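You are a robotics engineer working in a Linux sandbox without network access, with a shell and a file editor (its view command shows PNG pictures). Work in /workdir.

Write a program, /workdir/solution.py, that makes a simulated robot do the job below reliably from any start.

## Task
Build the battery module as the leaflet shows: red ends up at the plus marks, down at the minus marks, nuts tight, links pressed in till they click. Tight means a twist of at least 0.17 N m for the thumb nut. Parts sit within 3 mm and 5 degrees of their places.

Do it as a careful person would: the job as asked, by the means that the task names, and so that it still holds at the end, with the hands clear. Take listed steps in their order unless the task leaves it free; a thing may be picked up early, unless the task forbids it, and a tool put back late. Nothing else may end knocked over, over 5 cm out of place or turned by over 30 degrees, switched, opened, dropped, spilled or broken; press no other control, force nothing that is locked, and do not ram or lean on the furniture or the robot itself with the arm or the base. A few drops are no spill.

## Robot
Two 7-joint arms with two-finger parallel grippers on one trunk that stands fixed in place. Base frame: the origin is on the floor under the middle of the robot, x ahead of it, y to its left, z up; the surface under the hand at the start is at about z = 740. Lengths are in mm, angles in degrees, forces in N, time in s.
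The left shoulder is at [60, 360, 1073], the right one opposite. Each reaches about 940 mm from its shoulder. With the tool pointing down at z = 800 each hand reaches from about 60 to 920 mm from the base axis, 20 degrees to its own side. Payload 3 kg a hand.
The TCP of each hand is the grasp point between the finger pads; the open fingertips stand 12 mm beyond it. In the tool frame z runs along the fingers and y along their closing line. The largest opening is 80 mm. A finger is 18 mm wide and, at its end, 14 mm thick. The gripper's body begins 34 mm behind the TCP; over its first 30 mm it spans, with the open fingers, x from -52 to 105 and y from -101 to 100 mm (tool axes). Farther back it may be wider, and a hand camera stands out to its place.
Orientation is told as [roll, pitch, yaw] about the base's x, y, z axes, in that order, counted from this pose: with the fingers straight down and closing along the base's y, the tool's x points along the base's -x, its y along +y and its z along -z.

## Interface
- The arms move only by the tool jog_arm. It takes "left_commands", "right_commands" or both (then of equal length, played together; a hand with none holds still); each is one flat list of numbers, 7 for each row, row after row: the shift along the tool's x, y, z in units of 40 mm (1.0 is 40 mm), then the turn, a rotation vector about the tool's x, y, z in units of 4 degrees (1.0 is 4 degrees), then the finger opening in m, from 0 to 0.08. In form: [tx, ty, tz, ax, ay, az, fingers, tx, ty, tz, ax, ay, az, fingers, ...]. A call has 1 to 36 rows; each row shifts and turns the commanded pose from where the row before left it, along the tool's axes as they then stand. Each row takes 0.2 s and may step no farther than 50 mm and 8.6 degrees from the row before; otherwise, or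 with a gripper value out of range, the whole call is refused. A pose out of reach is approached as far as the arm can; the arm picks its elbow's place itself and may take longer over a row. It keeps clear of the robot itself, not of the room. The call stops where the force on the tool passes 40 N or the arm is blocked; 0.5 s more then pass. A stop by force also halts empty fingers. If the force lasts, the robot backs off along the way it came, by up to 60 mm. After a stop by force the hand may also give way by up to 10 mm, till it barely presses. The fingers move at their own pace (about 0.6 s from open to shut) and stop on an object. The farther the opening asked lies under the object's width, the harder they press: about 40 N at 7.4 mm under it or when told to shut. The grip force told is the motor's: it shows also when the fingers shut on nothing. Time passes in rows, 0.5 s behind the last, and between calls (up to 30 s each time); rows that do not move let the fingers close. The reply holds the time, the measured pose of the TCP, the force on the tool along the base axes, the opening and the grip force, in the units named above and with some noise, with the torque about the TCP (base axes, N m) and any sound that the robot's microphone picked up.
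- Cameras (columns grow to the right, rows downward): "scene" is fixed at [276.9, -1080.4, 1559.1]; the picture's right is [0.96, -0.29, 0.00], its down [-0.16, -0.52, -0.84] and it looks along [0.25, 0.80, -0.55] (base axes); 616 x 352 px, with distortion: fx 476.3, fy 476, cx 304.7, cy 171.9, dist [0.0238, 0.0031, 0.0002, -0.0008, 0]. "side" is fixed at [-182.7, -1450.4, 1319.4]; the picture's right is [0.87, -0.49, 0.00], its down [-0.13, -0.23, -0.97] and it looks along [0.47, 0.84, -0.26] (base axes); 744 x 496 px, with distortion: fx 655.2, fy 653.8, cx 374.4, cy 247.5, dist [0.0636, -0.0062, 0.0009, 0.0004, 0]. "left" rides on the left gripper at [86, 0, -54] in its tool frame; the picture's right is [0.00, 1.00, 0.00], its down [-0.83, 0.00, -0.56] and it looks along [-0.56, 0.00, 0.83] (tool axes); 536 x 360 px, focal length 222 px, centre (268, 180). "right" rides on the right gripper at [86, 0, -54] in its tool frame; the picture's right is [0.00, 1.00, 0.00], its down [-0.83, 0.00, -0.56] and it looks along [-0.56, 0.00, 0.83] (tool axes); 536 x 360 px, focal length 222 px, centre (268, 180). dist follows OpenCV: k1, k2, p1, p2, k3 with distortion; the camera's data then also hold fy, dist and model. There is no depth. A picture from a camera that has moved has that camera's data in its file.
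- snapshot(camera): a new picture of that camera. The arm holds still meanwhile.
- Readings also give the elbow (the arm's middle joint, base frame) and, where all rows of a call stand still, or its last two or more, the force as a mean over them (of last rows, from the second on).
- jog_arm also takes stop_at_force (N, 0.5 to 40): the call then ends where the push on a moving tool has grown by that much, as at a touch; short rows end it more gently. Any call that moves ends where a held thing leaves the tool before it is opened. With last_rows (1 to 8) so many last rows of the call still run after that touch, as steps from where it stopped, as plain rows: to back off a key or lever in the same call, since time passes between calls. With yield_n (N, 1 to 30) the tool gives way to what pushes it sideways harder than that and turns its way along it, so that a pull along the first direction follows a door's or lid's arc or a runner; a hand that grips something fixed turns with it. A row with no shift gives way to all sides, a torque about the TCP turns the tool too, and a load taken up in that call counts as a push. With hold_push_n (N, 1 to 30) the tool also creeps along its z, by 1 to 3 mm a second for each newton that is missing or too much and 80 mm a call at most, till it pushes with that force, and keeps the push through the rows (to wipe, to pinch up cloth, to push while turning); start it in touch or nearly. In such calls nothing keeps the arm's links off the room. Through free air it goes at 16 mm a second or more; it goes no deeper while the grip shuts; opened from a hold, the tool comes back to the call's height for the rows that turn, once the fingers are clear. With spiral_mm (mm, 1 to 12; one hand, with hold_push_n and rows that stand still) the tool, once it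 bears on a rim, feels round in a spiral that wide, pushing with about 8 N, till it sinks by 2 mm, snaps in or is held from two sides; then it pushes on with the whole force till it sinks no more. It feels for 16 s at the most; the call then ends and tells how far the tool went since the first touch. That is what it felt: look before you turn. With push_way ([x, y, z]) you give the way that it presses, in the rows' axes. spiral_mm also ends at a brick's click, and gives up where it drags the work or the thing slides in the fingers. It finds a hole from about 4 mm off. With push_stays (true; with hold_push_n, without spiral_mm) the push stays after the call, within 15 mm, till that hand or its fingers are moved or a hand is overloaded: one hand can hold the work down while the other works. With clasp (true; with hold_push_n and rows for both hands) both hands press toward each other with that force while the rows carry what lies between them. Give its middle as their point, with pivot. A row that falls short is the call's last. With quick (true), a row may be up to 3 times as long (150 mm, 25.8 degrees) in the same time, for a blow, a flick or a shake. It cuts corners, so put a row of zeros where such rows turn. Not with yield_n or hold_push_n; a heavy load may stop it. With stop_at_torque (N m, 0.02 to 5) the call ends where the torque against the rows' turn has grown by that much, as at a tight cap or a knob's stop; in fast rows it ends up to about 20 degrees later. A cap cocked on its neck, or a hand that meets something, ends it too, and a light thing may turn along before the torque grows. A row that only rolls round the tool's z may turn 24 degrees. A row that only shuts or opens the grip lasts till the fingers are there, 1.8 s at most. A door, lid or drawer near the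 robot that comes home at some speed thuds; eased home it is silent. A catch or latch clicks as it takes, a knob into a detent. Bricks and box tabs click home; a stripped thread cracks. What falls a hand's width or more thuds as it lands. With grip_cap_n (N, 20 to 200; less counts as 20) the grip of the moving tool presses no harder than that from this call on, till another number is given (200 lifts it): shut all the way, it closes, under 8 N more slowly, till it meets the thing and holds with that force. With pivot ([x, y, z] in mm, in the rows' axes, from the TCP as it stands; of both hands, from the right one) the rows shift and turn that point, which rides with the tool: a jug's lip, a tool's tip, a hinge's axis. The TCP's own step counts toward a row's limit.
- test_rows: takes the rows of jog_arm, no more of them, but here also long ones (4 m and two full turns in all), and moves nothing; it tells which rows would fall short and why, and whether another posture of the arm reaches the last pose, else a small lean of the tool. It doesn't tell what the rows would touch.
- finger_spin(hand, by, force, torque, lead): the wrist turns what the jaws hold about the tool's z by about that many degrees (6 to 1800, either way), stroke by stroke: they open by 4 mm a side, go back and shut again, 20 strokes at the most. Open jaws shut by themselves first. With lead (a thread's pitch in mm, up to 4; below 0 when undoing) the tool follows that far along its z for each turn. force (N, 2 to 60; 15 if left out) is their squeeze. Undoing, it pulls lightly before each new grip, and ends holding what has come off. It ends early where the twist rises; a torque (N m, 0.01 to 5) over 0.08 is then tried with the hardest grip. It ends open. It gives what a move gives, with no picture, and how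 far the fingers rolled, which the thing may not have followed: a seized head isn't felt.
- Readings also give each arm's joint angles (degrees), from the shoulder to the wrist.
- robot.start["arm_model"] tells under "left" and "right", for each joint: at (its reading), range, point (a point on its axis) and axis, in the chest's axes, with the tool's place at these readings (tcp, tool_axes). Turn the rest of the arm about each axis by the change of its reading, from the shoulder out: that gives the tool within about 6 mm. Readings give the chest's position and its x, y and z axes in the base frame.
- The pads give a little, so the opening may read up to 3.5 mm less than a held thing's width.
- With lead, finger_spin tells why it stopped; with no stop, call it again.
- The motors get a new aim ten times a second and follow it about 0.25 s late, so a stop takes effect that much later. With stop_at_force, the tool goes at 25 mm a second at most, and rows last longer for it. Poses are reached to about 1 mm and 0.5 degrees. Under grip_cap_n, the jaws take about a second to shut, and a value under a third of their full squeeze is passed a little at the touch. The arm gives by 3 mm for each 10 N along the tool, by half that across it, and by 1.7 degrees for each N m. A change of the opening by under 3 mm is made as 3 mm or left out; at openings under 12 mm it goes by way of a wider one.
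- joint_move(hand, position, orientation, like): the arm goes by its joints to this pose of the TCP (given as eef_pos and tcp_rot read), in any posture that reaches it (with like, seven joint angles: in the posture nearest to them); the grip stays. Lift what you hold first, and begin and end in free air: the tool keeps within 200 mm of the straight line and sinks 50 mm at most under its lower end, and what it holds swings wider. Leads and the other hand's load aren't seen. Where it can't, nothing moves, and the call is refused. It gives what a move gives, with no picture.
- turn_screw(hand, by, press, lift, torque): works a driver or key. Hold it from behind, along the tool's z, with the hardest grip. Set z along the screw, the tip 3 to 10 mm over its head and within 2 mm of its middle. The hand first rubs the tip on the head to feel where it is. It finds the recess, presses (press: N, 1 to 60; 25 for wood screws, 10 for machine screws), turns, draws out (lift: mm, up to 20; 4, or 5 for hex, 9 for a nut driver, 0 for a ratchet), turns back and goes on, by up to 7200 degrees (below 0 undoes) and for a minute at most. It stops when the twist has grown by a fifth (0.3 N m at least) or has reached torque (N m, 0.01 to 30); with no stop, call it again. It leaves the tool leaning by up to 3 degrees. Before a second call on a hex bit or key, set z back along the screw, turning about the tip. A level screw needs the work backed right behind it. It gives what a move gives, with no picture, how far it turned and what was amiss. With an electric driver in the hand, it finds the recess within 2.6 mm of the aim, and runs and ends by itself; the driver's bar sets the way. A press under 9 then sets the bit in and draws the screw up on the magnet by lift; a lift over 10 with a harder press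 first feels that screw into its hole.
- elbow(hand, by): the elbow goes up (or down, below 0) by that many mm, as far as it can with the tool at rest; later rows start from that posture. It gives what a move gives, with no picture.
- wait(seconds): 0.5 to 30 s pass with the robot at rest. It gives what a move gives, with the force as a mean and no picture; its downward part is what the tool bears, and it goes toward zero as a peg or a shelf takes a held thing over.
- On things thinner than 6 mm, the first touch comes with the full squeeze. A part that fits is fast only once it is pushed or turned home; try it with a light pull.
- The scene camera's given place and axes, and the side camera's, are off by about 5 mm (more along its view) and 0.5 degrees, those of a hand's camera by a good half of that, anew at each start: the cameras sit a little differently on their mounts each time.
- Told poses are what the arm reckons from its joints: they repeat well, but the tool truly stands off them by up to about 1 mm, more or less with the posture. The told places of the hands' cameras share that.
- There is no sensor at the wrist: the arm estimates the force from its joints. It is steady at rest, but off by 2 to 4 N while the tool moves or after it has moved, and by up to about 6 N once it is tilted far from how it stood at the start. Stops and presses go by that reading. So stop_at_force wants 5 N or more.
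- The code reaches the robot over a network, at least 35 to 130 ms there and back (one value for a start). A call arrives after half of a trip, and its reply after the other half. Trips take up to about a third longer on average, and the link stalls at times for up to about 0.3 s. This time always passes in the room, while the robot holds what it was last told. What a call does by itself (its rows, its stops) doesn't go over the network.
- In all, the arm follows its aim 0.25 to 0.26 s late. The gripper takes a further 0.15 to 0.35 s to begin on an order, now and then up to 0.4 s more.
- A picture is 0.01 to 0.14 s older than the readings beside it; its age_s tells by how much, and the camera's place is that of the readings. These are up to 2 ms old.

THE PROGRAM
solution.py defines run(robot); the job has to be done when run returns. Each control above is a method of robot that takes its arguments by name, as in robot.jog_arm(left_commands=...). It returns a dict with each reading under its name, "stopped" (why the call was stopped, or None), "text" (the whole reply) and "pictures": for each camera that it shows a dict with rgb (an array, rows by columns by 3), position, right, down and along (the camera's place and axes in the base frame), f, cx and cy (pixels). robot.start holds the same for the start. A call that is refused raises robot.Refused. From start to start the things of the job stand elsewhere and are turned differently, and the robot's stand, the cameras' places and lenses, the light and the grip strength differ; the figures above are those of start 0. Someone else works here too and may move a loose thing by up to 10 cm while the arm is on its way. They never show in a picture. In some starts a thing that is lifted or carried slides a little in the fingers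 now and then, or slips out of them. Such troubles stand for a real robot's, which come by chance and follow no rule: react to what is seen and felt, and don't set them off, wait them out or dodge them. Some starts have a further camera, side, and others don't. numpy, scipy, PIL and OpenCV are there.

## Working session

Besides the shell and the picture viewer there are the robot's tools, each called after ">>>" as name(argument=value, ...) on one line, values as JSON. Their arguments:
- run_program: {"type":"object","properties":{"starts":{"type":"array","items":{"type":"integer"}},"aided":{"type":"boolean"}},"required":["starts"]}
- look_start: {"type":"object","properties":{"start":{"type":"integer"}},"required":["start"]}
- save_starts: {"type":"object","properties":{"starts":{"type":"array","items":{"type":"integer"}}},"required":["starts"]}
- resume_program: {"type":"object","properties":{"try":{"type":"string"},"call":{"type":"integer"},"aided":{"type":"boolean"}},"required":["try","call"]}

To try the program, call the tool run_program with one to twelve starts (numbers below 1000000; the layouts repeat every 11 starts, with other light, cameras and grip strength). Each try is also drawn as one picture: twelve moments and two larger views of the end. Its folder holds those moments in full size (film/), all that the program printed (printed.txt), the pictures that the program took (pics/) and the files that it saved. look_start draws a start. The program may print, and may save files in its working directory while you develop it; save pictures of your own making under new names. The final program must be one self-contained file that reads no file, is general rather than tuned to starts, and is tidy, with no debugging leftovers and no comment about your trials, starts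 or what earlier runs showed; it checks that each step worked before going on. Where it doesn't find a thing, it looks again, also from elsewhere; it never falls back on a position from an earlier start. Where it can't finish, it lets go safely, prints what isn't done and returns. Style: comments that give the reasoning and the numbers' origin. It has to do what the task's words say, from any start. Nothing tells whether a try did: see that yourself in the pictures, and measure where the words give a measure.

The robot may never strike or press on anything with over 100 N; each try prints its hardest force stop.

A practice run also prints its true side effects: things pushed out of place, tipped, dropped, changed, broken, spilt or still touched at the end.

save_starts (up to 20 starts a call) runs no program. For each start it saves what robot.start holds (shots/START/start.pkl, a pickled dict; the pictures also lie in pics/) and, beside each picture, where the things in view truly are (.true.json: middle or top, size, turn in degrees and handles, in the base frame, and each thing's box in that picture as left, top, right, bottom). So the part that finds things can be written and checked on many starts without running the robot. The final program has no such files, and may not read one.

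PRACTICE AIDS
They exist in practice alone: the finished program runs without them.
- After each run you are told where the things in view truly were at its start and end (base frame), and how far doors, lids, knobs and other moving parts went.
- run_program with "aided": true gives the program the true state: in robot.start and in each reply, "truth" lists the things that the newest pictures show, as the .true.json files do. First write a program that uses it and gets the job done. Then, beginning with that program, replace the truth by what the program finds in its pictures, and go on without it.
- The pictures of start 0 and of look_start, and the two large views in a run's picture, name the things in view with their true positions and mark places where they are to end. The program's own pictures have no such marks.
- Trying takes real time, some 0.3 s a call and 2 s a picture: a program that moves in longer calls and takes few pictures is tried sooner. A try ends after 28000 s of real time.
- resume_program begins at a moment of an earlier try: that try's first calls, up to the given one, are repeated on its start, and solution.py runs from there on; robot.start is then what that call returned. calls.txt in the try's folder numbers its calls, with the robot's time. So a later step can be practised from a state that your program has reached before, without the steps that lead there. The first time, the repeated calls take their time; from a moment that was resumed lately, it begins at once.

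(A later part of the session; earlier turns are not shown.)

```bash
cd /workdir; cat src/e_plan.py
```

```text
# ---------------------------------------------------------------- planning

def face(across, along, spacing):
    """Points on a face that the pads press on."""
    return np.array([[x, 0, z] for x in np.arange(-across, across + 0.1, spacing) for z in np.arange(*along, spacing)])


# The ways to take each part: a pose in the part whose y is the closing line, the width,
# and, in that pose, the best places of the TCP (x, z) and the face that is pressed.
# A cell is taken by its sides or ends, the frame by its edges or, on edge, by its faces,
# and a link by its handle's sides, by its ends or, lying, between handle and peg.
GRIPS = {
    CELL: [(pose(axes=turn(90 * EZ)), 21, [(0, z) for z in (-29, -10, 10, 29)], face(0, (-35, 35), 1)),
           *((pose(axes=turn(way * EX)), 70, [(0, 0)], face(5, (-5, 6), 5)) for way in both(90))],
    NUT: [(pose(axes=turn(90 * EZ)), 24.3, [(0, 8)], face(0, (-2.5, 8.3), 0.8))],
    FRAME: [(pose(), 36, [(x, 0) for x in (0, -30, 30, -60, 60, -100, 100)], face(111, (-6, 7), 3)),
            (pose(axes=turn(90 * EX)), 14.6, [(x, 0) for x in (0, -26, 26, -52, 52)], face(111, (-16, 17), 3))],
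    LINK: [(pose(), 13.2, [(0, 4)], face(18, (-2, 10), 3)),
           (pose(axes=turn(90 * EZ)), 39.4, [(0, 4)], face(6, (-2, 10.5), 2.4)),
           *((pose([x, 0, -0.5], turn(way * EX)), 22, [(0, 0)], face(3, (-3, 4), 2))
             for x in both(13) for way in both(90))],
}
# The least room that each of hand_boxes needs; the wrist's shape is known only roughly.
MARGINS = np.array([1.5] * 6 + [3] * 5 + [5] * 2)
WRIST = 70  # the radius of a ball that holds the wrist, with 5 mm to spare
RELEASE = 9  # the fingers open by this much to let go
FINGERTIPS = np.array([[x, 0, 12] for x in both(9)])
SIDE_VIEW = np.array([[x, 0, z] for xs, _, zs in hand_boxes(0) for x in xs for z in zs])


def squared(axes):
    """The axes without a tilt of up to 5 degrees: the pads square a part as they shut."""
    up = axes[2]
    return axes @ turn(swing(up.round(), up)) if abs(up).max() > 0.996 else axes


def twins(shape, frame):
    """The poses in which a part looks the same; a round one gets its x level first."""
    axes = frame[:3, :3]
    if shape in (CELL, NUT):
        level = unit(np.cross(EZ if abs(axes[2, 2]) < 0.99 else EY, axes[:, 2]))
        axes = np.transpose([level, np.cross(axes[:, 2], level), axes[:, 2]])
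    spins = np.arange(0, 360, 15 if shape in (CELL, NUT) else 180)
    return pose(frame[:3, 3], squared(axes) @ turn(spins[:, None] * EZ))


def room(arm, tool, opening, cloud):
    """How far the hand stays clear of the points and the table, beyond its margins.
    More than 30 mm is not told apart."""
    boxes = hand_boxes(opening)
    lowest = tool[2, 3] + (boxes * tool[2, :3, None]).min(2).sum(1)
    cloud, wrist = cloud[cloud[:, 2] > lowest.min() - 30], arm.wrist(tool)
    round_wrist = size(cloud - wrist).min(initial=wrist[2] - TABLE - 15) - WRIST
    local = (cloud - tool[:3, 3]) @ tool[:3, :3]
    local = local[np.all(abs(local[:, :2]) < 140, 1), None]
    gaps = size(np.maximum(np.maximum(boxes[..., 0] - local, local - boxes[..., 1]), 0))
    return min((gaps - MARGINS).min(initial=30), round_wrist, 6 * (lowest.min() - TABLE - 1))


def shaft_room(arm, tool, opening, cloud):
    """The room on the way straight down to a tool pose."""
    least = np.inf
    for height in (0, 12, 30, 60, 100):
        least = min(least, room(arm, raised(tool, height), opening, cloud))
        if least < 0:
            break
    return least


def grasps(shape, start, end, lean):
    """The grasps (tool poses in the part's frame) that keep the hand 2 mm off the table at
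    both poses of the part, each with its width and cost. The TCP backs away from its best
    place as far as that needs, while enough of the face stays between the pads."""
    for grip, width, places, points in GRIPS[shape]:
        closing = grip[:3, 1]
        if abs(start[2, :3] @ closing) > 0.45 or abs(end[2, :3] @ closing) > 0.07:
            continue
        floors = [(frame[2, :3], frame[2, 3] - TABLE - 2, SIDE_VIEW) for frame in (start, end)]
        if shape is LINK and abs(closing[2]) < 0.5:  # the fingertips stay on the handle, above the wider plate
            floors.insert(0, (EZ, 2.2, FINGERTIPS))
        for x, z in places:
            tools = grip @ pose([x, 0, z], tool_axes(0, np.arange(-180, 180, 3.0)))
            for up, height, corners in floors:
                lack = np.maximum(-height - (carry(tools, corners) @ up).min(1), 0)
                tools[:, :3, 3] += lack[:, None] * (up - (up @ closing) * closing)
            local = carry(np.linalg.inv(tools) @ grip, points)
            bite = np.sum((abs(local[..., 0]) < 8) & (abs(local[..., 2] - 3) < 7.5), 1)
            heights = tools[:, :3, 3] @ (start[2, :3] + end[2, :3])
            # Best are a full bite, the middle of a long part, and the top of a cell, which stays clear of the others.
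            costs = 0.8 * np.maximum(12 - bite, 0) + (x / 25) ** 2 - 0.1 * heights * (shape is CELL)
            leans = [angle(tools[:, :3, 2], -frame[2, :3]) for frame in (start, end)]
            for k in np.flatnonzero((bite >= 4) & (leans[0] < 76) & (leans[1] < lean)):
                yield tools[k], width, costs[k]


def crowding(space):
    """The cost of having less than 6 mm of room to spare."""
    return 1.5 * max(6 - space, 0) if space > 0 else np.inf


class Targets:
    """Poses for a part that differ in place and yaw only, each with a cost.
    There the tool may lean by `lean` at most."""

    def __init__(self, poses, costs, lean=76):
        self.poses, self.costs, self.lean = poses, costs, lean

    def rough_costs(self, arm, grasp):
        return self.costs + arm.strain(self.poses @ grasp)

    def best(self, arm, grasp, width, cloud):
        """The cheapest pose at which this grasp has room to open, after its cost."""
        costs, best = self.rough_costs(arm, grasp), (np.inf, None)
        for k in np.argsort(costs):
            if costs[k] < best[0]:
                space = shaft_room(arm, self.poses[k] @ grasp, width + RELEASE, cloud)
                best = min(best, (costs[k] + crowding(space), self.poses[k]), key=first)
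        return best


class Move:
    """One arm takes a part with the tool at `pick` and brings it to the pose `target`.
    With a width of 0 the part is not taken, but dragged. With a skew, the fingers come down
    askew to a lying part, and turn it by that many degrees as they shut."""

    def __init__(self, arm, pick, grasp, width, target=None, skew=0):
        self.arm, self.pick, self.grasp, self.width, self.target = arm, pick, grasp, width, target
        self.skew, self.opening, self.seats = skew, 80, False

    def way(self):
        """The corners of the tool's way, to test its reach."""
        place = self.target @ self.grasp
        lifted = [raised(self.pick, 90), raised(place, 50)] if self.width else []
        return [raised(self.pick, 60), self.pick, *lifted, place]

    def follow(self, part, cloud):
        """Shift the pick along with the part's renewed pose. Returns whether that was
        a small change which leaves the hand its room."""
        change, self.pick = min(((size(offset(tool, self.pick)), tool)
                                 for tool in twins(part.shape, skewed(part, self.skew)) @ self.grasp), key=first)
        around = np.vstack([cloud, part.cloud()]) if self.width else cloud
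        return change < 12 and shaft_room(self.arm, self.pick, self.opening, around) > 0


def skewed(part, skew):
    return nudged(part.pose, [0, 0, 0, 0, 0, skew])


def rough_moves(arms, part, targets, skew):
    """All moves within the arms' reach, each after the least that it can cost."""
    kinds = {}
    for start in twins(part.shape, skewed(part, skew)):
        kind = tuple(start[2, :3].round(1) + 0.0)  # twins with the same side up share their grasps
        if kind not in kinds:
            kinds[kind] = [(grasp, width, cost, [targets.rough_costs(arm, grasp).min() for arm in arms])
                           for grasp, width, cost in grasps(part.shape, start, targets.poses[0], targets.lean)]
        for k, arm in enumerate(arms) if kinds[kind] else ():
            picks = start @ np.array([grasp for grasp, *_ in kinds[kind]])
            strains = arm.strain(picks) + 0.015 * size(rotvec(picks[:, :3, :3] @ arm.aim[:3, :3].T))
            idle = size(arm.aim[:3, 3] - arm.home[:3, 3]) < 20  # a change of arms takes time
            for pick, strain, (grasp, width, cost, ends) in zip(picks, strains, kinds[kind]):
                if np.isfinite(strain + ends[k]):
                    yield cost + strain + 2 * idle + ends[k], Move(arm, pick, grasp, width, skew=skew)


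def best_move(arms, part, targets, cloud, possible, skew=0):
    """The cheapest move that has room at both ends and passes the test `possible`.
    Room is costly to work out, so that is done only while a move may yet be the best."""
    if skew and cKDTree(cloud).query(carry(skewed(part, skew), part.shape.cloud))[0].min() < 1:
        return None
    queue, ready, ends = sorted(rough_moves(arms, part, targets, skew), key=first, reverse=True), [], {}
    around = np.vstack([cloud, part.cloud()])
    while queue or ready:
        if ready and (not queue or ready[-1][0] <= queue[-1][0]):
            move = ready.pop()[1]
            if possible(move):
                return move
            for others in (queue, ready):  # its near neighbours would fail alike
                others[:] = [pair for pair in others if pair[1].arm is not move.arm
                             or size(rotvec(pair[1].pick[:3, :3] @ move.pick[:3, :3].T)) > 16]
            continue
        cost, move = queue.pop()
        openings = np.minimum(move.width + 0.55 * abs(skew) + np.array([16, 10]), 80)  # askew, it spans more
        space, move.opening = max((shaft_room(move.arm, move.pick, opening, around), opening) for opening in openings)
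        if space > 0:
            key = move.arm, move.grasp.tobytes()
            if key not in ends:
                ends[key] = targets.best(move.arm, move.grasp, move.width, cloud)
            end_cost, move.target = ends[key]
            if move.target is not None:
                cost += crowding(space) + end_cost - targets.rough_costs(move.arm, move.grasp).min()
                ready = sorted(ready + [(cost, move)], key=first, reverse=True)
    return None


def drags(arms, part, cloud):
    """Moves that slide a flat part over the table under one fingertip of the open hand, the
    shortest first. The part runs straight when it is pressed at its middle or its leading end."""
    points, length = part.cloud(), unit(part.pose[:3, 2 if part.shape is CELL else 0] * [1, 1, 0])
    top = points[:, 2].max()
    low = cKDTree(cloud[(cloud[:, 2] > TABLE + 1) & (cloud[:, 2] < top + 5), :2])
    clear = min(6, low.query(points[:, :2])[0].min() - 1)
    yaws, pitches, fingers = np.reshape(np.meshgrid(range(0, 360, 15), range(-30, 46, 6), both(46)), (3, -1))
    axes = tool_axes(yaws, pitches)
    tips = np.einsum("nij,jn->ni", axes, [-9 * np.sign(pitches), fingers, np.full(len(axes), 12)])  # the lowest edge
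    presses = []
    for arm, end in itertools.product(arms, (0, -1, 1)):
        tools = pose([*(part.place + 0.55 * end * part.shape.lever * length)[:2], top] - tips, axes)
        presses += [(strain + crowding(room(arm, tool, 80, cloud)), arm, end, tool)
                    for strain, tool in zip(arm.strain(tools), tools) if strain < np.inf]
    presses = sorted((press for press in presses if press[0] < np.inf), key=first)[:100]
    for far, way in itertools.product((30, 50, 80, 120, 180), range(0, 360, 180 if part.shape is CELL else 30)):
        shift = far * turn(way * EZ) @ length
        steps = np.linspace(0, 1, far // 10 + 1)[:, None] * shift
        if on_table(part.place + shift, 100) and low.query((points + steps[:, None])[..., :2])[0].min() > clear:
            for _, arm, end, tool in presses:
                if (not end or end * length @ shift > 0.8 * far) and arm.strain(pose(shift) @ tool) < np.inf and all(
                        shaft_room(arm, pose(step) @ tool, 80, cloud) > 0 for step in [*steps[::-2], steps[0]]):
                    start = twins(part.shape, part.pose)[0]
                    yield Move(arm, tool, np.linalg.inv(start) @ tool, 0, pose(shift) @ start)
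                    break


class Relief:
    """How high a hand must pass over the table, to keep 14 mm or more from all that stands there.
    The map has squares of 10 mm, and each takes the greatest height within two of them.
    Even over bare table it clears a lying part, which someone may have put there."""

    def __init__(self, arm, opening, cloud):
        heights = np.full((200, 200), TABLE + 12)
        np.maximum.at(heights, self.squares(cloud), cloud[:, 2])
        self.heights = 14 + cv2.dilate(heights, np.uint8(np.hypot(*np.mgrid[-2:3, -2:3]) < 2.5))
        boxes = list(hand_boxes(opening))
        if arm.part:
            load = carry(np.linalg.inv(arm.grasp), arm.part.shape.corners)
            boxes.append(np.c_[load.min(0), load.max(0)])
        self.arm, self.hand = arm, np.vstack([lattice(box, 22) for box in boxes])
        ball = lattice([both(WRIST)] * 3, 20)
        self.ball = ball[abs(size(ball) - WRIST + 10) < 10]

    @staticmethod
    def squares(points):
        return tuple(np.clip(points[..., k] / 10 + shift, 0, 199).astype(int) for k, shift in enumerate((0, 100)))

    def lack(self, tools):
        """By how much each tool pose must rise."""
        points = np.hstack([carry(tools, self.hand), self.arm.wrist(tools)[:, None] + self.ball])
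        return np.maximum(self.heights[self.squares(points)] - points[..., 2], 0).max(1)


def route(arm, end, opening, cloud):
    """A free way to a tool pose: straight up, along a line or a bow, and straight down. The empty
    hand takes the shortest. A load is carried low, as by a careful person, and so rather round a
    tall thing than over it: the higher a part falls from, the farther it rolls."""
    relief, best = Relief(arm, opening, cloud), (np.inf, None)
    bows = [far * turn(way * EZ)[0] for far in (30, 60, 100, 150, 220) for way in range(0, 360, 30)]
    for bow in [np.zeros(3)] + bows:
        tools = np.array([arm.aim] + arm.between(arm.aim, end, 25, 8, bow))
        inner = tools[1:-1]
        if bow.any() and not (on_table(inner[:, :3, 3], 120).all() and np.isfinite(arm.strain(inner)).all()):
            continue
        # A hill is climbed at 45 degrees and its top is reached a step early, for the arm cuts corners.
        line, lack, steps = tools[:, 2, 3], relief.lack(tools), np.arange(len(tools))
        hills = np.where(lack > 0, line + lack, 0) - 25 * np.maximum(abs(steps - steps[:, None]) - 1, 0)
        way = np.array([arm.aim, *raised(tools, np.maximum(hills.max(1) - line, 0)), end])
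        lengths, heights = size(np.diff(way[:, :3, 3], axis=0)), (way[1:, 2, 3] + way[:-1, 2, 3]) / 2 - TABLE
        if hills.max() < 1080:
            best = min(best, (lengths @ (0.5 + bool(arm.part) * (heights / 100) ** 2), way), key=first)
    if best[1] is None:
        raise Trouble("no free way for the hand")
    return [b for a, b in zip(best[1], best[1][1:]) if not np.allclose(a, b)] or [end]
```

```bash
cd /workdir; cat src/d_arm.py
```

```text
# ---------------------------------------------------------------- the arms

class Arm:
    """One arm, driven by absolute poses. The rows of jog_arm are relative to the
    commanded pose, which the robot does not tell, so it is tracked here as `aim`."""

    def __init__(self, robot, side):
        self.robot, self.side = robot, side
        self.sign = 1 if side == "left" else -1
        self.shoulder = np.array([60.0, 360.0 * self.sign, 1073.0])
        self.mount = np.zeros(6)  # how the camera sits off its told place
        self.bias = np.zeros(3)  # from the tool's place as a picture tells it to its true place
        self.lead = np.zeros(3)  # from the tool's reading to its place as a picture tells it
        self.table_colour = None
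        self.part, self.grasp = None, None  # what it holds, and the tool's pose in that thing's frame
        self.clicked = False
        self.mishaps = []  # tool poses at which the present step has gone wrong
        self.read(robot.start)
        self.aim, self.opening = self.tool, 80.0
        self.home = pose([400, 430 * self.sign, 1050], DOWN)  # clear of the work and of the other arm

    def read(self, reply):
        """Take in the readings of a reply."""
        self.reply = reply
        axes = Rotation.from_euler("xyz", reply[self.side + "_tcp_rot"], degrees=True).as_matrix()
        self.told = pose(reply[self.side + "_eef_pos"], axes @ DOWN)
        self.width, self.joints = reply[self.side + "_gripper_width"], reply[self.side + "_joint angles"]
        self.clicked |= bool(re.search("heard:.*(snap|click)", reply["text"]))

    def call(self, control, **arguments):
        """Use one of the robot's controls; returns why it stopped, or None."""
        try:
            self.read(getattr(self.robot, control)(**arguments))
        except self.robot.Refused as refusal:
            raise Trouble(f"{control} is refused: {refusal}")
        return self.reply["stopped"]

    def miss(self, target):
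        return offset(self.tool, target)

    @property
    def tool(self):
        return pose(self.told[:3, 3] + self.lead + self.bias, self.told[:3, :3])

    @property
    def load(self):
        """The pose of what it holds."""
        return self.tool @ np.linalg.inv(self.grasp)

    def correct(self, bias, views):
        """Take over the calibration: the views are of the arm at rest."""
        before = self.tool
        self.bias, self.lead = bias, np.median([view.lead for view in views], 0)
        self.aim = self.tool @ np.linalg.inv(before) @ self.aim

    def look(self, things=()):
        """A new picture, in which these things are known to stand."""
        view = View(self.robot.snapshot(camera=self.side)["pictures"][self.side], self)
        view.cover(things)
        return view

    def wrist(self, tools):
        """The middle of the wrist. By the arm's model it lies 207 mm behind the TCP and 88 mm
        off the tool's axis, toward the shoulder."""
        axis = tools[..., :3, 2]
        behind = tools[..., :3, 3] - 207 * axis
        return behind + 88 * unit(np.cross(axis, np.cross(self.shoulder - behind, axis)))

    def bend(self, tools):
        """By how much the tool stands steeper than the forearm, in the arm's upright plane. By the
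        model the upper arm is 327 mm long, the forearm 393, and its axis is 12 degrees off its line."""
        inward = self.shoulder - self.wrist(tools)
        far, back = size(inward), -tools[..., :3, 2]
        cosine = (far ** 2 + 393 ** 2 - 327 ** 2) / (2 * 393 * far)
        forearm = np.arcsin(inward[..., 2] / far) + np.arccos(np.minimum(cosine, 1))
        return np.degrees(np.arctan2(back[..., 2], np.sum(back * unit(inward * [1, 1, 0]), -1)) - forearm) - 12

    def last_joint(self, tools):
        """The last joint's angle from the middle of its range, which is 166 degrees each way."""
        local = np.einsum("...i,...ij->...j", self.wrist(tools) - tools[..., :3, 3], tools[..., :3, :3])
        return (np.degrees(np.arctan2(local[..., 1], local[..., 0])) + 45 * self.sign + 180) % 360 - 180

    def middle_yaw(self, tools):
        """The yaw of an upright tool with the last joint at the middle of its range."""
        out = tools[..., :3, 3] - 207 * tools[..., :3, 2] - self.shoulder
        return np.degrees(np.arctan2(out[..., 1], out[..., 0])) - 45 * self.sign

    def wrist_angles(self, tools):
        """The tool's lean (a rotation vector) and its yaw. The yaw is counted like the last
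        joint's angle, so a plain blend of two never crosses that joint's stop."""
        lean = swing(-EZ, tools[..., :3, 2])
        across = np.einsum("...ij,...j->...i", turn(-lean), tools[..., :3, 1])
        yaw = np.degrees(np.arctan2(-across[..., 0], across[..., 1]))
        near = self.middle_yaw(tools) + self.last_joint(tools)
        return lean, near + (yaw - near + 180) % 360 - 180

    def strain(self, tools):
        """How awkward each tool pose is. It is infinite out of reach, which ends where the wrist
        is 719 mm from the shoulder, and where a leaning tool would bend the wrist backward,
        for the wrist then hangs below the hand and can touch the table."""
        stretch, twist = size(self.wrist(tools) - self.shoulder), abs(self.last_joint(tools))
        lean, bend = angle(tools[..., :3, 2], -EZ), self.bend(tools)
        crossing = -self.sign * (tools[..., 1, 3] - 207 * tools[..., 1, 2])  # into the other arm's half
        # Each excess over what is comfortable, after its weight.
        excesses = [(0.1, lean), (0.1, 25 - bend), (0.15, stretch - 660), (1, stretch - 705), (0.15, twist - 110),
                    (0.03, crossing)]
        for mishap in self.mishaps:  # the next try is to differ by some 60 mm or 45 degrees
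            unlike = size(tools[..., :2, 3] - mishap[:2, 3]) / 60 + size(size(tools[..., :3, :3] - mishap[:3, :3]))
            excesses.append((12, 1.2 - unlike))
        cost = sum(weight * np.maximum(excess, 0) for weight, excess in excesses)
        in_range = (stretch < 714) & (stretch > 280) & (twist < 158) & (crossing < 200)
        return np.where(in_range & (bend > np.minimum(lean - 25, 10)), cost, np.inf)

    def between(self, start, end, step, twist, bow=np.zeros(3)):
        """Poses from start (left out) to end, at most step mm and twist degrees apart.
        Halfway, they lie off the straight line by `bow`."""
        (lean0, yaw0), (lean1, yaw1) = self.wrist_angles(start), self.wrist_angles(end)
        sweep, shift = np.hypot(yaw1 - yaw0, size(lean1 - lean0)), end[:3, 3] - start[:3, 3]
        pace = max(size(shift + 4 * bow), size(shift - 4 * bow))  # a bow is run fastest at its ends
        for count in itertools.count(int(np.ceil(max(1, pace / step, sweep / twist)))):
            share = np.linspace(0, 1, count + 1)[:, None]
            axes = turn(lean0 + share * (lean1 - lean0)) @ turn((yaw0 + share * (yaw1 - yaw0)) * EZ) @ DOWN
            if size(rotvec(axes[1:] @ axes[:-1].transpose(0, 2, 1))).max() <= twist:
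                return list(pose(start[:3, 3] + share * shift + 4 * share * (1 - share) * bow, axes)[1:])

    def steps(self, way, step, twist):
        """The rows' poses along a way. The arm trails its aim by a row, so a still row
        keeps it from cutting a sharp corner."""
        poses, heading = [], np.zeros(3)
        for start, end in zip([self.aim, *way], way):
            before, heading = heading, end[:3, 3] - start[:3, 3]
            poses += [start] * bool(angle(before, heading) > 50) + self.between(start, end, step, twist)
        return poses

    def rows(self, poses):
        """The argument of jog_arm that leads through the poses, in its units of 40 mm and 4 degrees."""
        out = []
        for before, after in zip([self.aim] + poses, poses):
            change = np.linalg.inv(before) @ after
            out += [*change[:3, 3] / 40, *rotvec(change[:3, :3]) / 4, self.opening / 1000]
        return {self.side + "_commands": [float(value) for value in out]}

    def go(self, *way, opening=None, step=45, twist=8, rest=0, **options):
        """Move through the poses, then rest for so many rows; returns why the robot stopped, or None.
        A row may step 50 mm and 8.6 degrees, and a call has 36 of them at most."""
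        self.opening = float(np.clip(self.opening if opening is None else opening, 0, 80))
        poses = self.steps(way, step, twist)
        poses += (poses[-1:] or [self.aim]) * rest
        for done in range(0, len(poses), 36):
            batch = poses[done:done + 36]
            stopped = self.call("jog_arm", **self.rows(batch), **options)
            self.aim = batch[-1]
            if way and not (stopped or options) and size(self.miss(self.aim)) > 2.5:  # stretched far, it is slow
                LOGGO(self, self.miss(self.aim), {})  #DEV
                stopped = self.call("jog_arm", **self.rows([self.aim] * 5))
            if stopped or size(self.miss(self.aim)) > 15:
                break
        miss = self.miss(self.aim)
        LOGGO(self, miss, options)  #DEV
        if stopped or "hold_push_n" in options:
            self.aim = self.tool
        elif way and self.reply[self.side + "_ft_force"][2] < 4.5:  # pressing, it keeps its aim
            # Half of a small miss is taken as an error of the tracked aim, half as joint friction.
            self.aim = nudged(self.aim, miss / 2) if size(miss) < 2.5 else self.tool
        if self.part and self.width < 5:
            name, self.part = self.part.shape.name, None
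            raise Trouble(f"the {name} slipped out of the fingers")
        return stopped

    def reach(self, *way, **options):
        """Move through free air, and make sure of having arrived."""
        stopped = self.go(*way, **options)
        if not stopped and 4 < size(self.miss(way[-1])) < 20:
            stopped = self.go(way[-1], **options)
        if stopped or size(self.miss(way[-1])) > 4:
            raise Trouble(f"the {self.side} arm did not get through: {stopped or 'it fell short'}")

    @property
    def contorted(self):
        """Whether the wrist is bent backward (joint 6) or rolled over (joint 5)."""
        return self.joints[5] < 0 or abs(self.joints[4]) > 115

    def push(self, force, *way, **options):
        """Press straight down with a force, at rest or along a way."""
        down = [float(value) for value in -self.tool[2, :3]]
        self.go(*way, rest=4, hold_push_n=force, push_way=down, **options)

    def unwind(self):
        """Long work leaves the joints near their stops; take up the plain posture for `home` again."""
        self.call("joint_move", hand=self.side, position=self.home[:3, 3].tolist(), orientation=[0, 0, 0],
                  like=[-10, -35, 0, 155, 0, 60, -10])
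        self.aim = self.tool

    def lift_elbow(self):
        """Left to itself the elbow drifts aside, and as the hand draws back it then swings out,
        as far as the wall. From its highest place it stays over the shoulder."""
        self.call("elbow", hand=self.side, by=300)
        log('    elbow', self.side, self.joints, self.reply[self.side + '_elbow'], self.miss(self.aim).round(1))  #DEV

    def reaches(self, way):
        """Whether the robot itself deems a way in reach."""
        try:
            text = self.robot.test_rows(**self.rows(self.steps(way, 1000, 45)))["text"]
        except self.robot.Refused:
            return False
        log('   test_rows', text[:300]) if "every row is in reach" not in text else 0  #DEV
        return "every row is in reach" in text
```

```bash
cd /workdir; ls runs/029_start67; tail -40 runs/029_start67/log.txt; tail -20 runs/029_start67/printed.txt; tail -5 runs/029_start67/calls.txt; cat w/tail_drop2.py
```

```text
calls.txt
d001.pkl
d002.pkl
d003.pkl
d004.pkl
d005.pkl
d006.pkl
d007.pkl
d008.pkl
d009.pkl
d010.pkl
d011.pkl
d012.pkl
d013.pkl
d014.pkl
d015.pkl
d016.pkl
d017.pkl
d018.pkl
d019.pkl
d020.pkl
d021.pkl
d022.pkl
d023.pkl
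film
film.png
log.txt
pics
printed.txt
solution.py
v001_survey.jpg
v002_survey.jpg
v003_survey.jpg
v004_survey.jpg
v005_survey.jpg
v006_survey.jpg
v007_survey.jpg
v008_survey.jpg
v009_survey.jpg
v010_survey.jpg
v011_survey.jpg
v012_survey.jpg
v013_close.jpg
v014_load.jpg
v015_close.jpg
v016_survey.jpg
v017_survey.jpg
v018_survey.jpg
v019_survey.jpg
v020_survey.jpg
v021_survey.jpg
v022_survey.jpg
v023_survey.jpg
 218.5   found link [487.9  55.7 747.7] tilt 93.3 yaw 12.7
 218.5   found thumb nut [ 554.2 -235.1  748.4] tilt 0.3 yaw 157.5
 218.5   found thumb nut [ 485.3 -240.6  748.3] tilt 0.8 yaw -21.8
 249.4     TEXT elbow left hand out of reach, approached as far as the arm can: row 1
 249.4     elbow left [11.0, -0.5, 13.2, 128.6, 5.1, 61.0, 21.7] [132.9, 327.2, 1389.8] [-0.5 -0.5 -0.1 -0.1  0.1  0.1]
 250.4     go l [479.6 142.2 995.1] [-0. 12. -0.] miss [-0.5 -0.3  0.1 -0.1  0.  -0.2] w 79.8 F [2. 1. 0.] j [6, 62, 22]   
 251.8     go l [419.9 119.8 980.1] [ 0. 20.  0.] miss [-0.1 -0.2  0.1  0.   0.1  0. ] w 79.8 F [ 2.  2. -1.] j [12, 67, 24]   
 252.8     TEXT elbow left hand out of reach, approached as far as the arm can: row 1
 252.8     elbow left [13.9, -2.9, 15.9, 134.1, 11.6, 66.8, 23.4] [116.0, 323.1, 1393.2] [ 0.   0.1 -0.   0.   0.1  0. ]
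 253.7     go l [442.2 122.7 975.2] [-2. 18. -8.] miss [ 0.2 -0.2  0.2  0.1 -0.1 -0.4] w 79.8 F [-0.  2. -0.] j [10, 64, 16]   
 256.3     go l [639.8 151.7 929.9] [  0.   0. -70.] miss [-0.2  1.7 -0.1  0.2 -0.   0.2] w 79.8 F [-1.  2. -0.] j [-7, 47, -45]   
 257.3     TEXT elbow left hand out of reach, approached as far as the arm can: row 1
 257.3     elbow left [7.0, 21.7, 13.6, 111.7, -7.0, 47.4, -45.3] [248.0, 317.0, 1337.0] [-0.1  0.8  0.4  0.1 -0.   0.2]
 258.2     go l [643.6 157.3 930.2] [  0.   0. -62.] miss [ 0.1  0.   0.3  0.  -0.  -0. ] w 79.8 F [-0. -0.  1.] j [-6, 48, -39]   
 262.2     go l [699.6 260.5 930. ] [-0.  0. 60.] miss [-0.4  0.5  0.  -0.4 -0.   0.3] w 79.8 F [-1. -1. -1.] j [5, 50, 66]   
 263.2     TEXT elbow left hand out of reach, approached as far as the arm can: row 1
 263.2     elbow left [16.6, 26.2, -8.6, 104.2, 5.4, 49.9, 65.6] [267.1, 310.9, 1321.0] [-0.2  0.3  0.1 -0.2 -0.   0.1]
 264.1     go l [689.5 281.  935.3] [ 1.  1. 54.] miss [-0.3 -0.2  0.3 -0.   0.1  0.2] w 79.8 F [ 2. -0.  1.] j [5, 52, 58]   
 266.7     go l [600.  470.2 979.6] [-0. 15. -0.] miss [-0.   0.2 -0.4 -0.3 -0.1 -0. ] w 79.8 F [-0.  1. -0.] j [0, 69, -11]   
 267.7     TEXT elbow left hand out of reach, approached as far as the arm can: row 1
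 267.7     elbow left [-2.7, 14.5, -8.6, 111.4, -0.6, 68.9, -10.9] [217.2, 380.1, 1359.0] [-0.   0.1 -0.2 -0.  -0.1  0.1]
 270.1     go l [ 400.   430.5 1049. ] [ 0. -0.  0.] miss [-0.   0.5 -1.   0.2 -0.2  0.1] w 79.8 F [3. 1. 0.] j [-5, 60, -7]   
 271.1     TEXT joint_move 
 272.0     TEXT elbow right hand out of reach, approached as far as the arm can: row 1
 272.0     elbow right [-10.1, -35.0, -1.3, 155.2, -1.1, 60.0, -10.7] [-52.0, -342.2, 1378.9] [ 0.1  0.   0.  -0.   0.   0.1]
 272.8     go r [ 401.6 -406.2 1044.7] [-0.  2.  0.] miss [ 0.1 -0.5  0.3  0.1 -0.1  0.1] w 79.8 F [-2.  2.  2.] j [0, 61, -8]   
 276.0     go r [ 420.5 -119.8  980.5] [ 0. 20. -0.] miss [ 0.5  0.2  0.5  0.2 -0.2 -0.3] w 79.8 F [-2.  2. -0.] j [12, 67, 23]   
 277.0     TEXT elbow right hand out of reach, approached as far as the arm can: row 1
 277.0     elbow right [7.2, -3.4, 22.4, 134.2, 12.1, 66.7, 23.1] [113.0, -322.0, 1393.1] [ 0.2  0.1  0.6  0.2 -0.2 -0.2]
 277.9     go r [ 442.6 -123.6  976.1] [ 2. 18.  8.] miss [ 0.4 -0.7  0.9  0.2 -0.1  0.3] w 79.8 F [-2.  1. -0.] j [10, 64, 16]   
 280.5     go r [ 639.9 -149.5  930.4] [-0.  0. 70.] miss [-0.1  0.5  0.4 -0.2 -0.  -0.2] w 79.8 F [-2. -0. -1.] j [-10, 48, -43]   
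 281.5     TEXT elbow right hand out of reach, approached as far as the arm can: row 1
 281.5     elbow right [1.8, 22.3, 19.3, 111.5, -10.0, 47.7, -43.2] [250.8, -326.9, 1336.0] [-0.3  0.4  0.3 -0.1 -0.1 -0.1]
 282.4     go r [ 643.5 -156.3  930.6] [-0.  0. 62.] miss [ 0.  -0.1  0.4 -0.1 -0.1 -0.3] w 79.8 F [ 0.  2. -0.] j [-9, 48, -37]   
 286.4     go r [ 700.  -259.6  929.8] [  0.   0. -60.] miss [-0.   0.4 -0.2  0.3  0.1  0.2] w 79.8 F [-2.  2. -1.] j [2, 50, 67]   
 287.4     TEXT elbow right hand out of reach, approached as far as the arm can: row 1
 287.4     elbow right [12.2, 26.1, -3.8, 104.0, 2.5, 50.1, 67.0] [269.2, -320.0, 1320.9] [-0.2 -0.2  0.1  0.2  0.   0.1]
 288.4     go r [ 691.  -281.2  934.8] [ -1.   1. -54.] miss [ 1.  -0.4 -0.1  0.3  0.   0. ] w 79.8 F [-2.  2.  2.] j [2, 52, 59]   
 291.0     go r [ 599.9 -469.9  980.3] [ 0. 15.  0.] miss [-0.1  0.1  0.3  0.3 -0.1  0.1] w 79.8 F [-1.  1.  0.] j [-2, 69, -10]   
 291.0      cand top frame 0.44 (array([695.4,  40.6, 746.4]), 179) True
staging: the top frame is not where it was
163 286.5 s snapshot
164 287.4 s elbow
165 288.4 s jog_arm
166 291.0 s jog_arm
167 291.1 s snapshot


# ==== DEV stress test: let go of the load in mid-carry, to exercise the recovery
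LIMIT = 2500
_go = Arm.go
_G = [None]; _DROPS = {}
_P = {'cell': (0.25, 3), 'top frame': (0.15, 1), 'thumb nut': (0.3, 1), 'link': (0.15, 1)}
def _drop_go(self, *way, opening=None, step=45, twist=8, rest=0, **options):
    if _G[0] is None: _G[0] = np.random.default_rng(int(self.robot.start['pictures']['left']['rgb'].sum()))
    g = _G[0]
    if self.part and len(way) > 1 and not options:
        name = self.part.shape.name; p, cap = _P[name]
        poses = self.steps(way, step, twist)[:36]
        if _DROPS.get(name, 0) < cap and g.random() < p and len(poses) > 6:
            k = int(g.integers(2, len(poses) - 3)); poses = poses[:k + 3]
            rows = self.rows(poses); r = rows[self.side + '_commands']
            for i in range(k, len(poses)): r[7 * i + 6] = min(0.08, (self.width + 14) / 1000)
            self.call('jog_arm', **rows); self.aim = self.tool; self.opening = self.width
            self.part = None; _DROPS[name] = _DROPS.get(name, 0) + 1
            log('DROPPED', name, self.tool[:3, 3].round(), short(self.reply)[:150])
            raise Trouble(f'the {name} was let go for the test')
    return _go(self, *way, opening=opening, step=step, twist=twist, rest=rest, **options)
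Arm.go = _drop_go

_survey = Job.survey; _STAGED = []
def _stage_survey(job, views=()):
    _survey(job, views)
    if _STAGED: return
    _STAGED.append(1)
    if int(job.robot.start['pictures']['right']['rgb'].sum()) % 5 > 1: return
    keep = _P['top frame']; _P['top frame'] = (0, 0)
    try:
        part = next(p for p in job.loose if p.shape is FRAME); goal = job.goals[6]
        for axes, height in ((ON_END, 111), (ON_SIDE, 18)):
            move = None
            for spin in (0, 180):
                targets = job.spots(part, goal, axes @ turn(spin * EZ), height)
                move = move or best_move(job.arms, part, targets, job.cloud(part), lambda m: (job.park(but=m.arm), m.arm.reaches(m.way()))[1])
            if not move: print('no staging move'); break
            LOGMOVE(move, part, False)
            job.travel(move.arm, raised(move.pick, 45), move.opening); job.look_closely(move.arm, part); move.follow(part, job.cloud(part))
            job.take(part, move); job.set_down(move.arm, move.target)
        else: print('frame staged on its side')
    except Trouble as t: print('staging:', t)
    _P['top frame'] = keep
    job.withdraw(); _survey(job)
Job.survey = _stage_survey
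```

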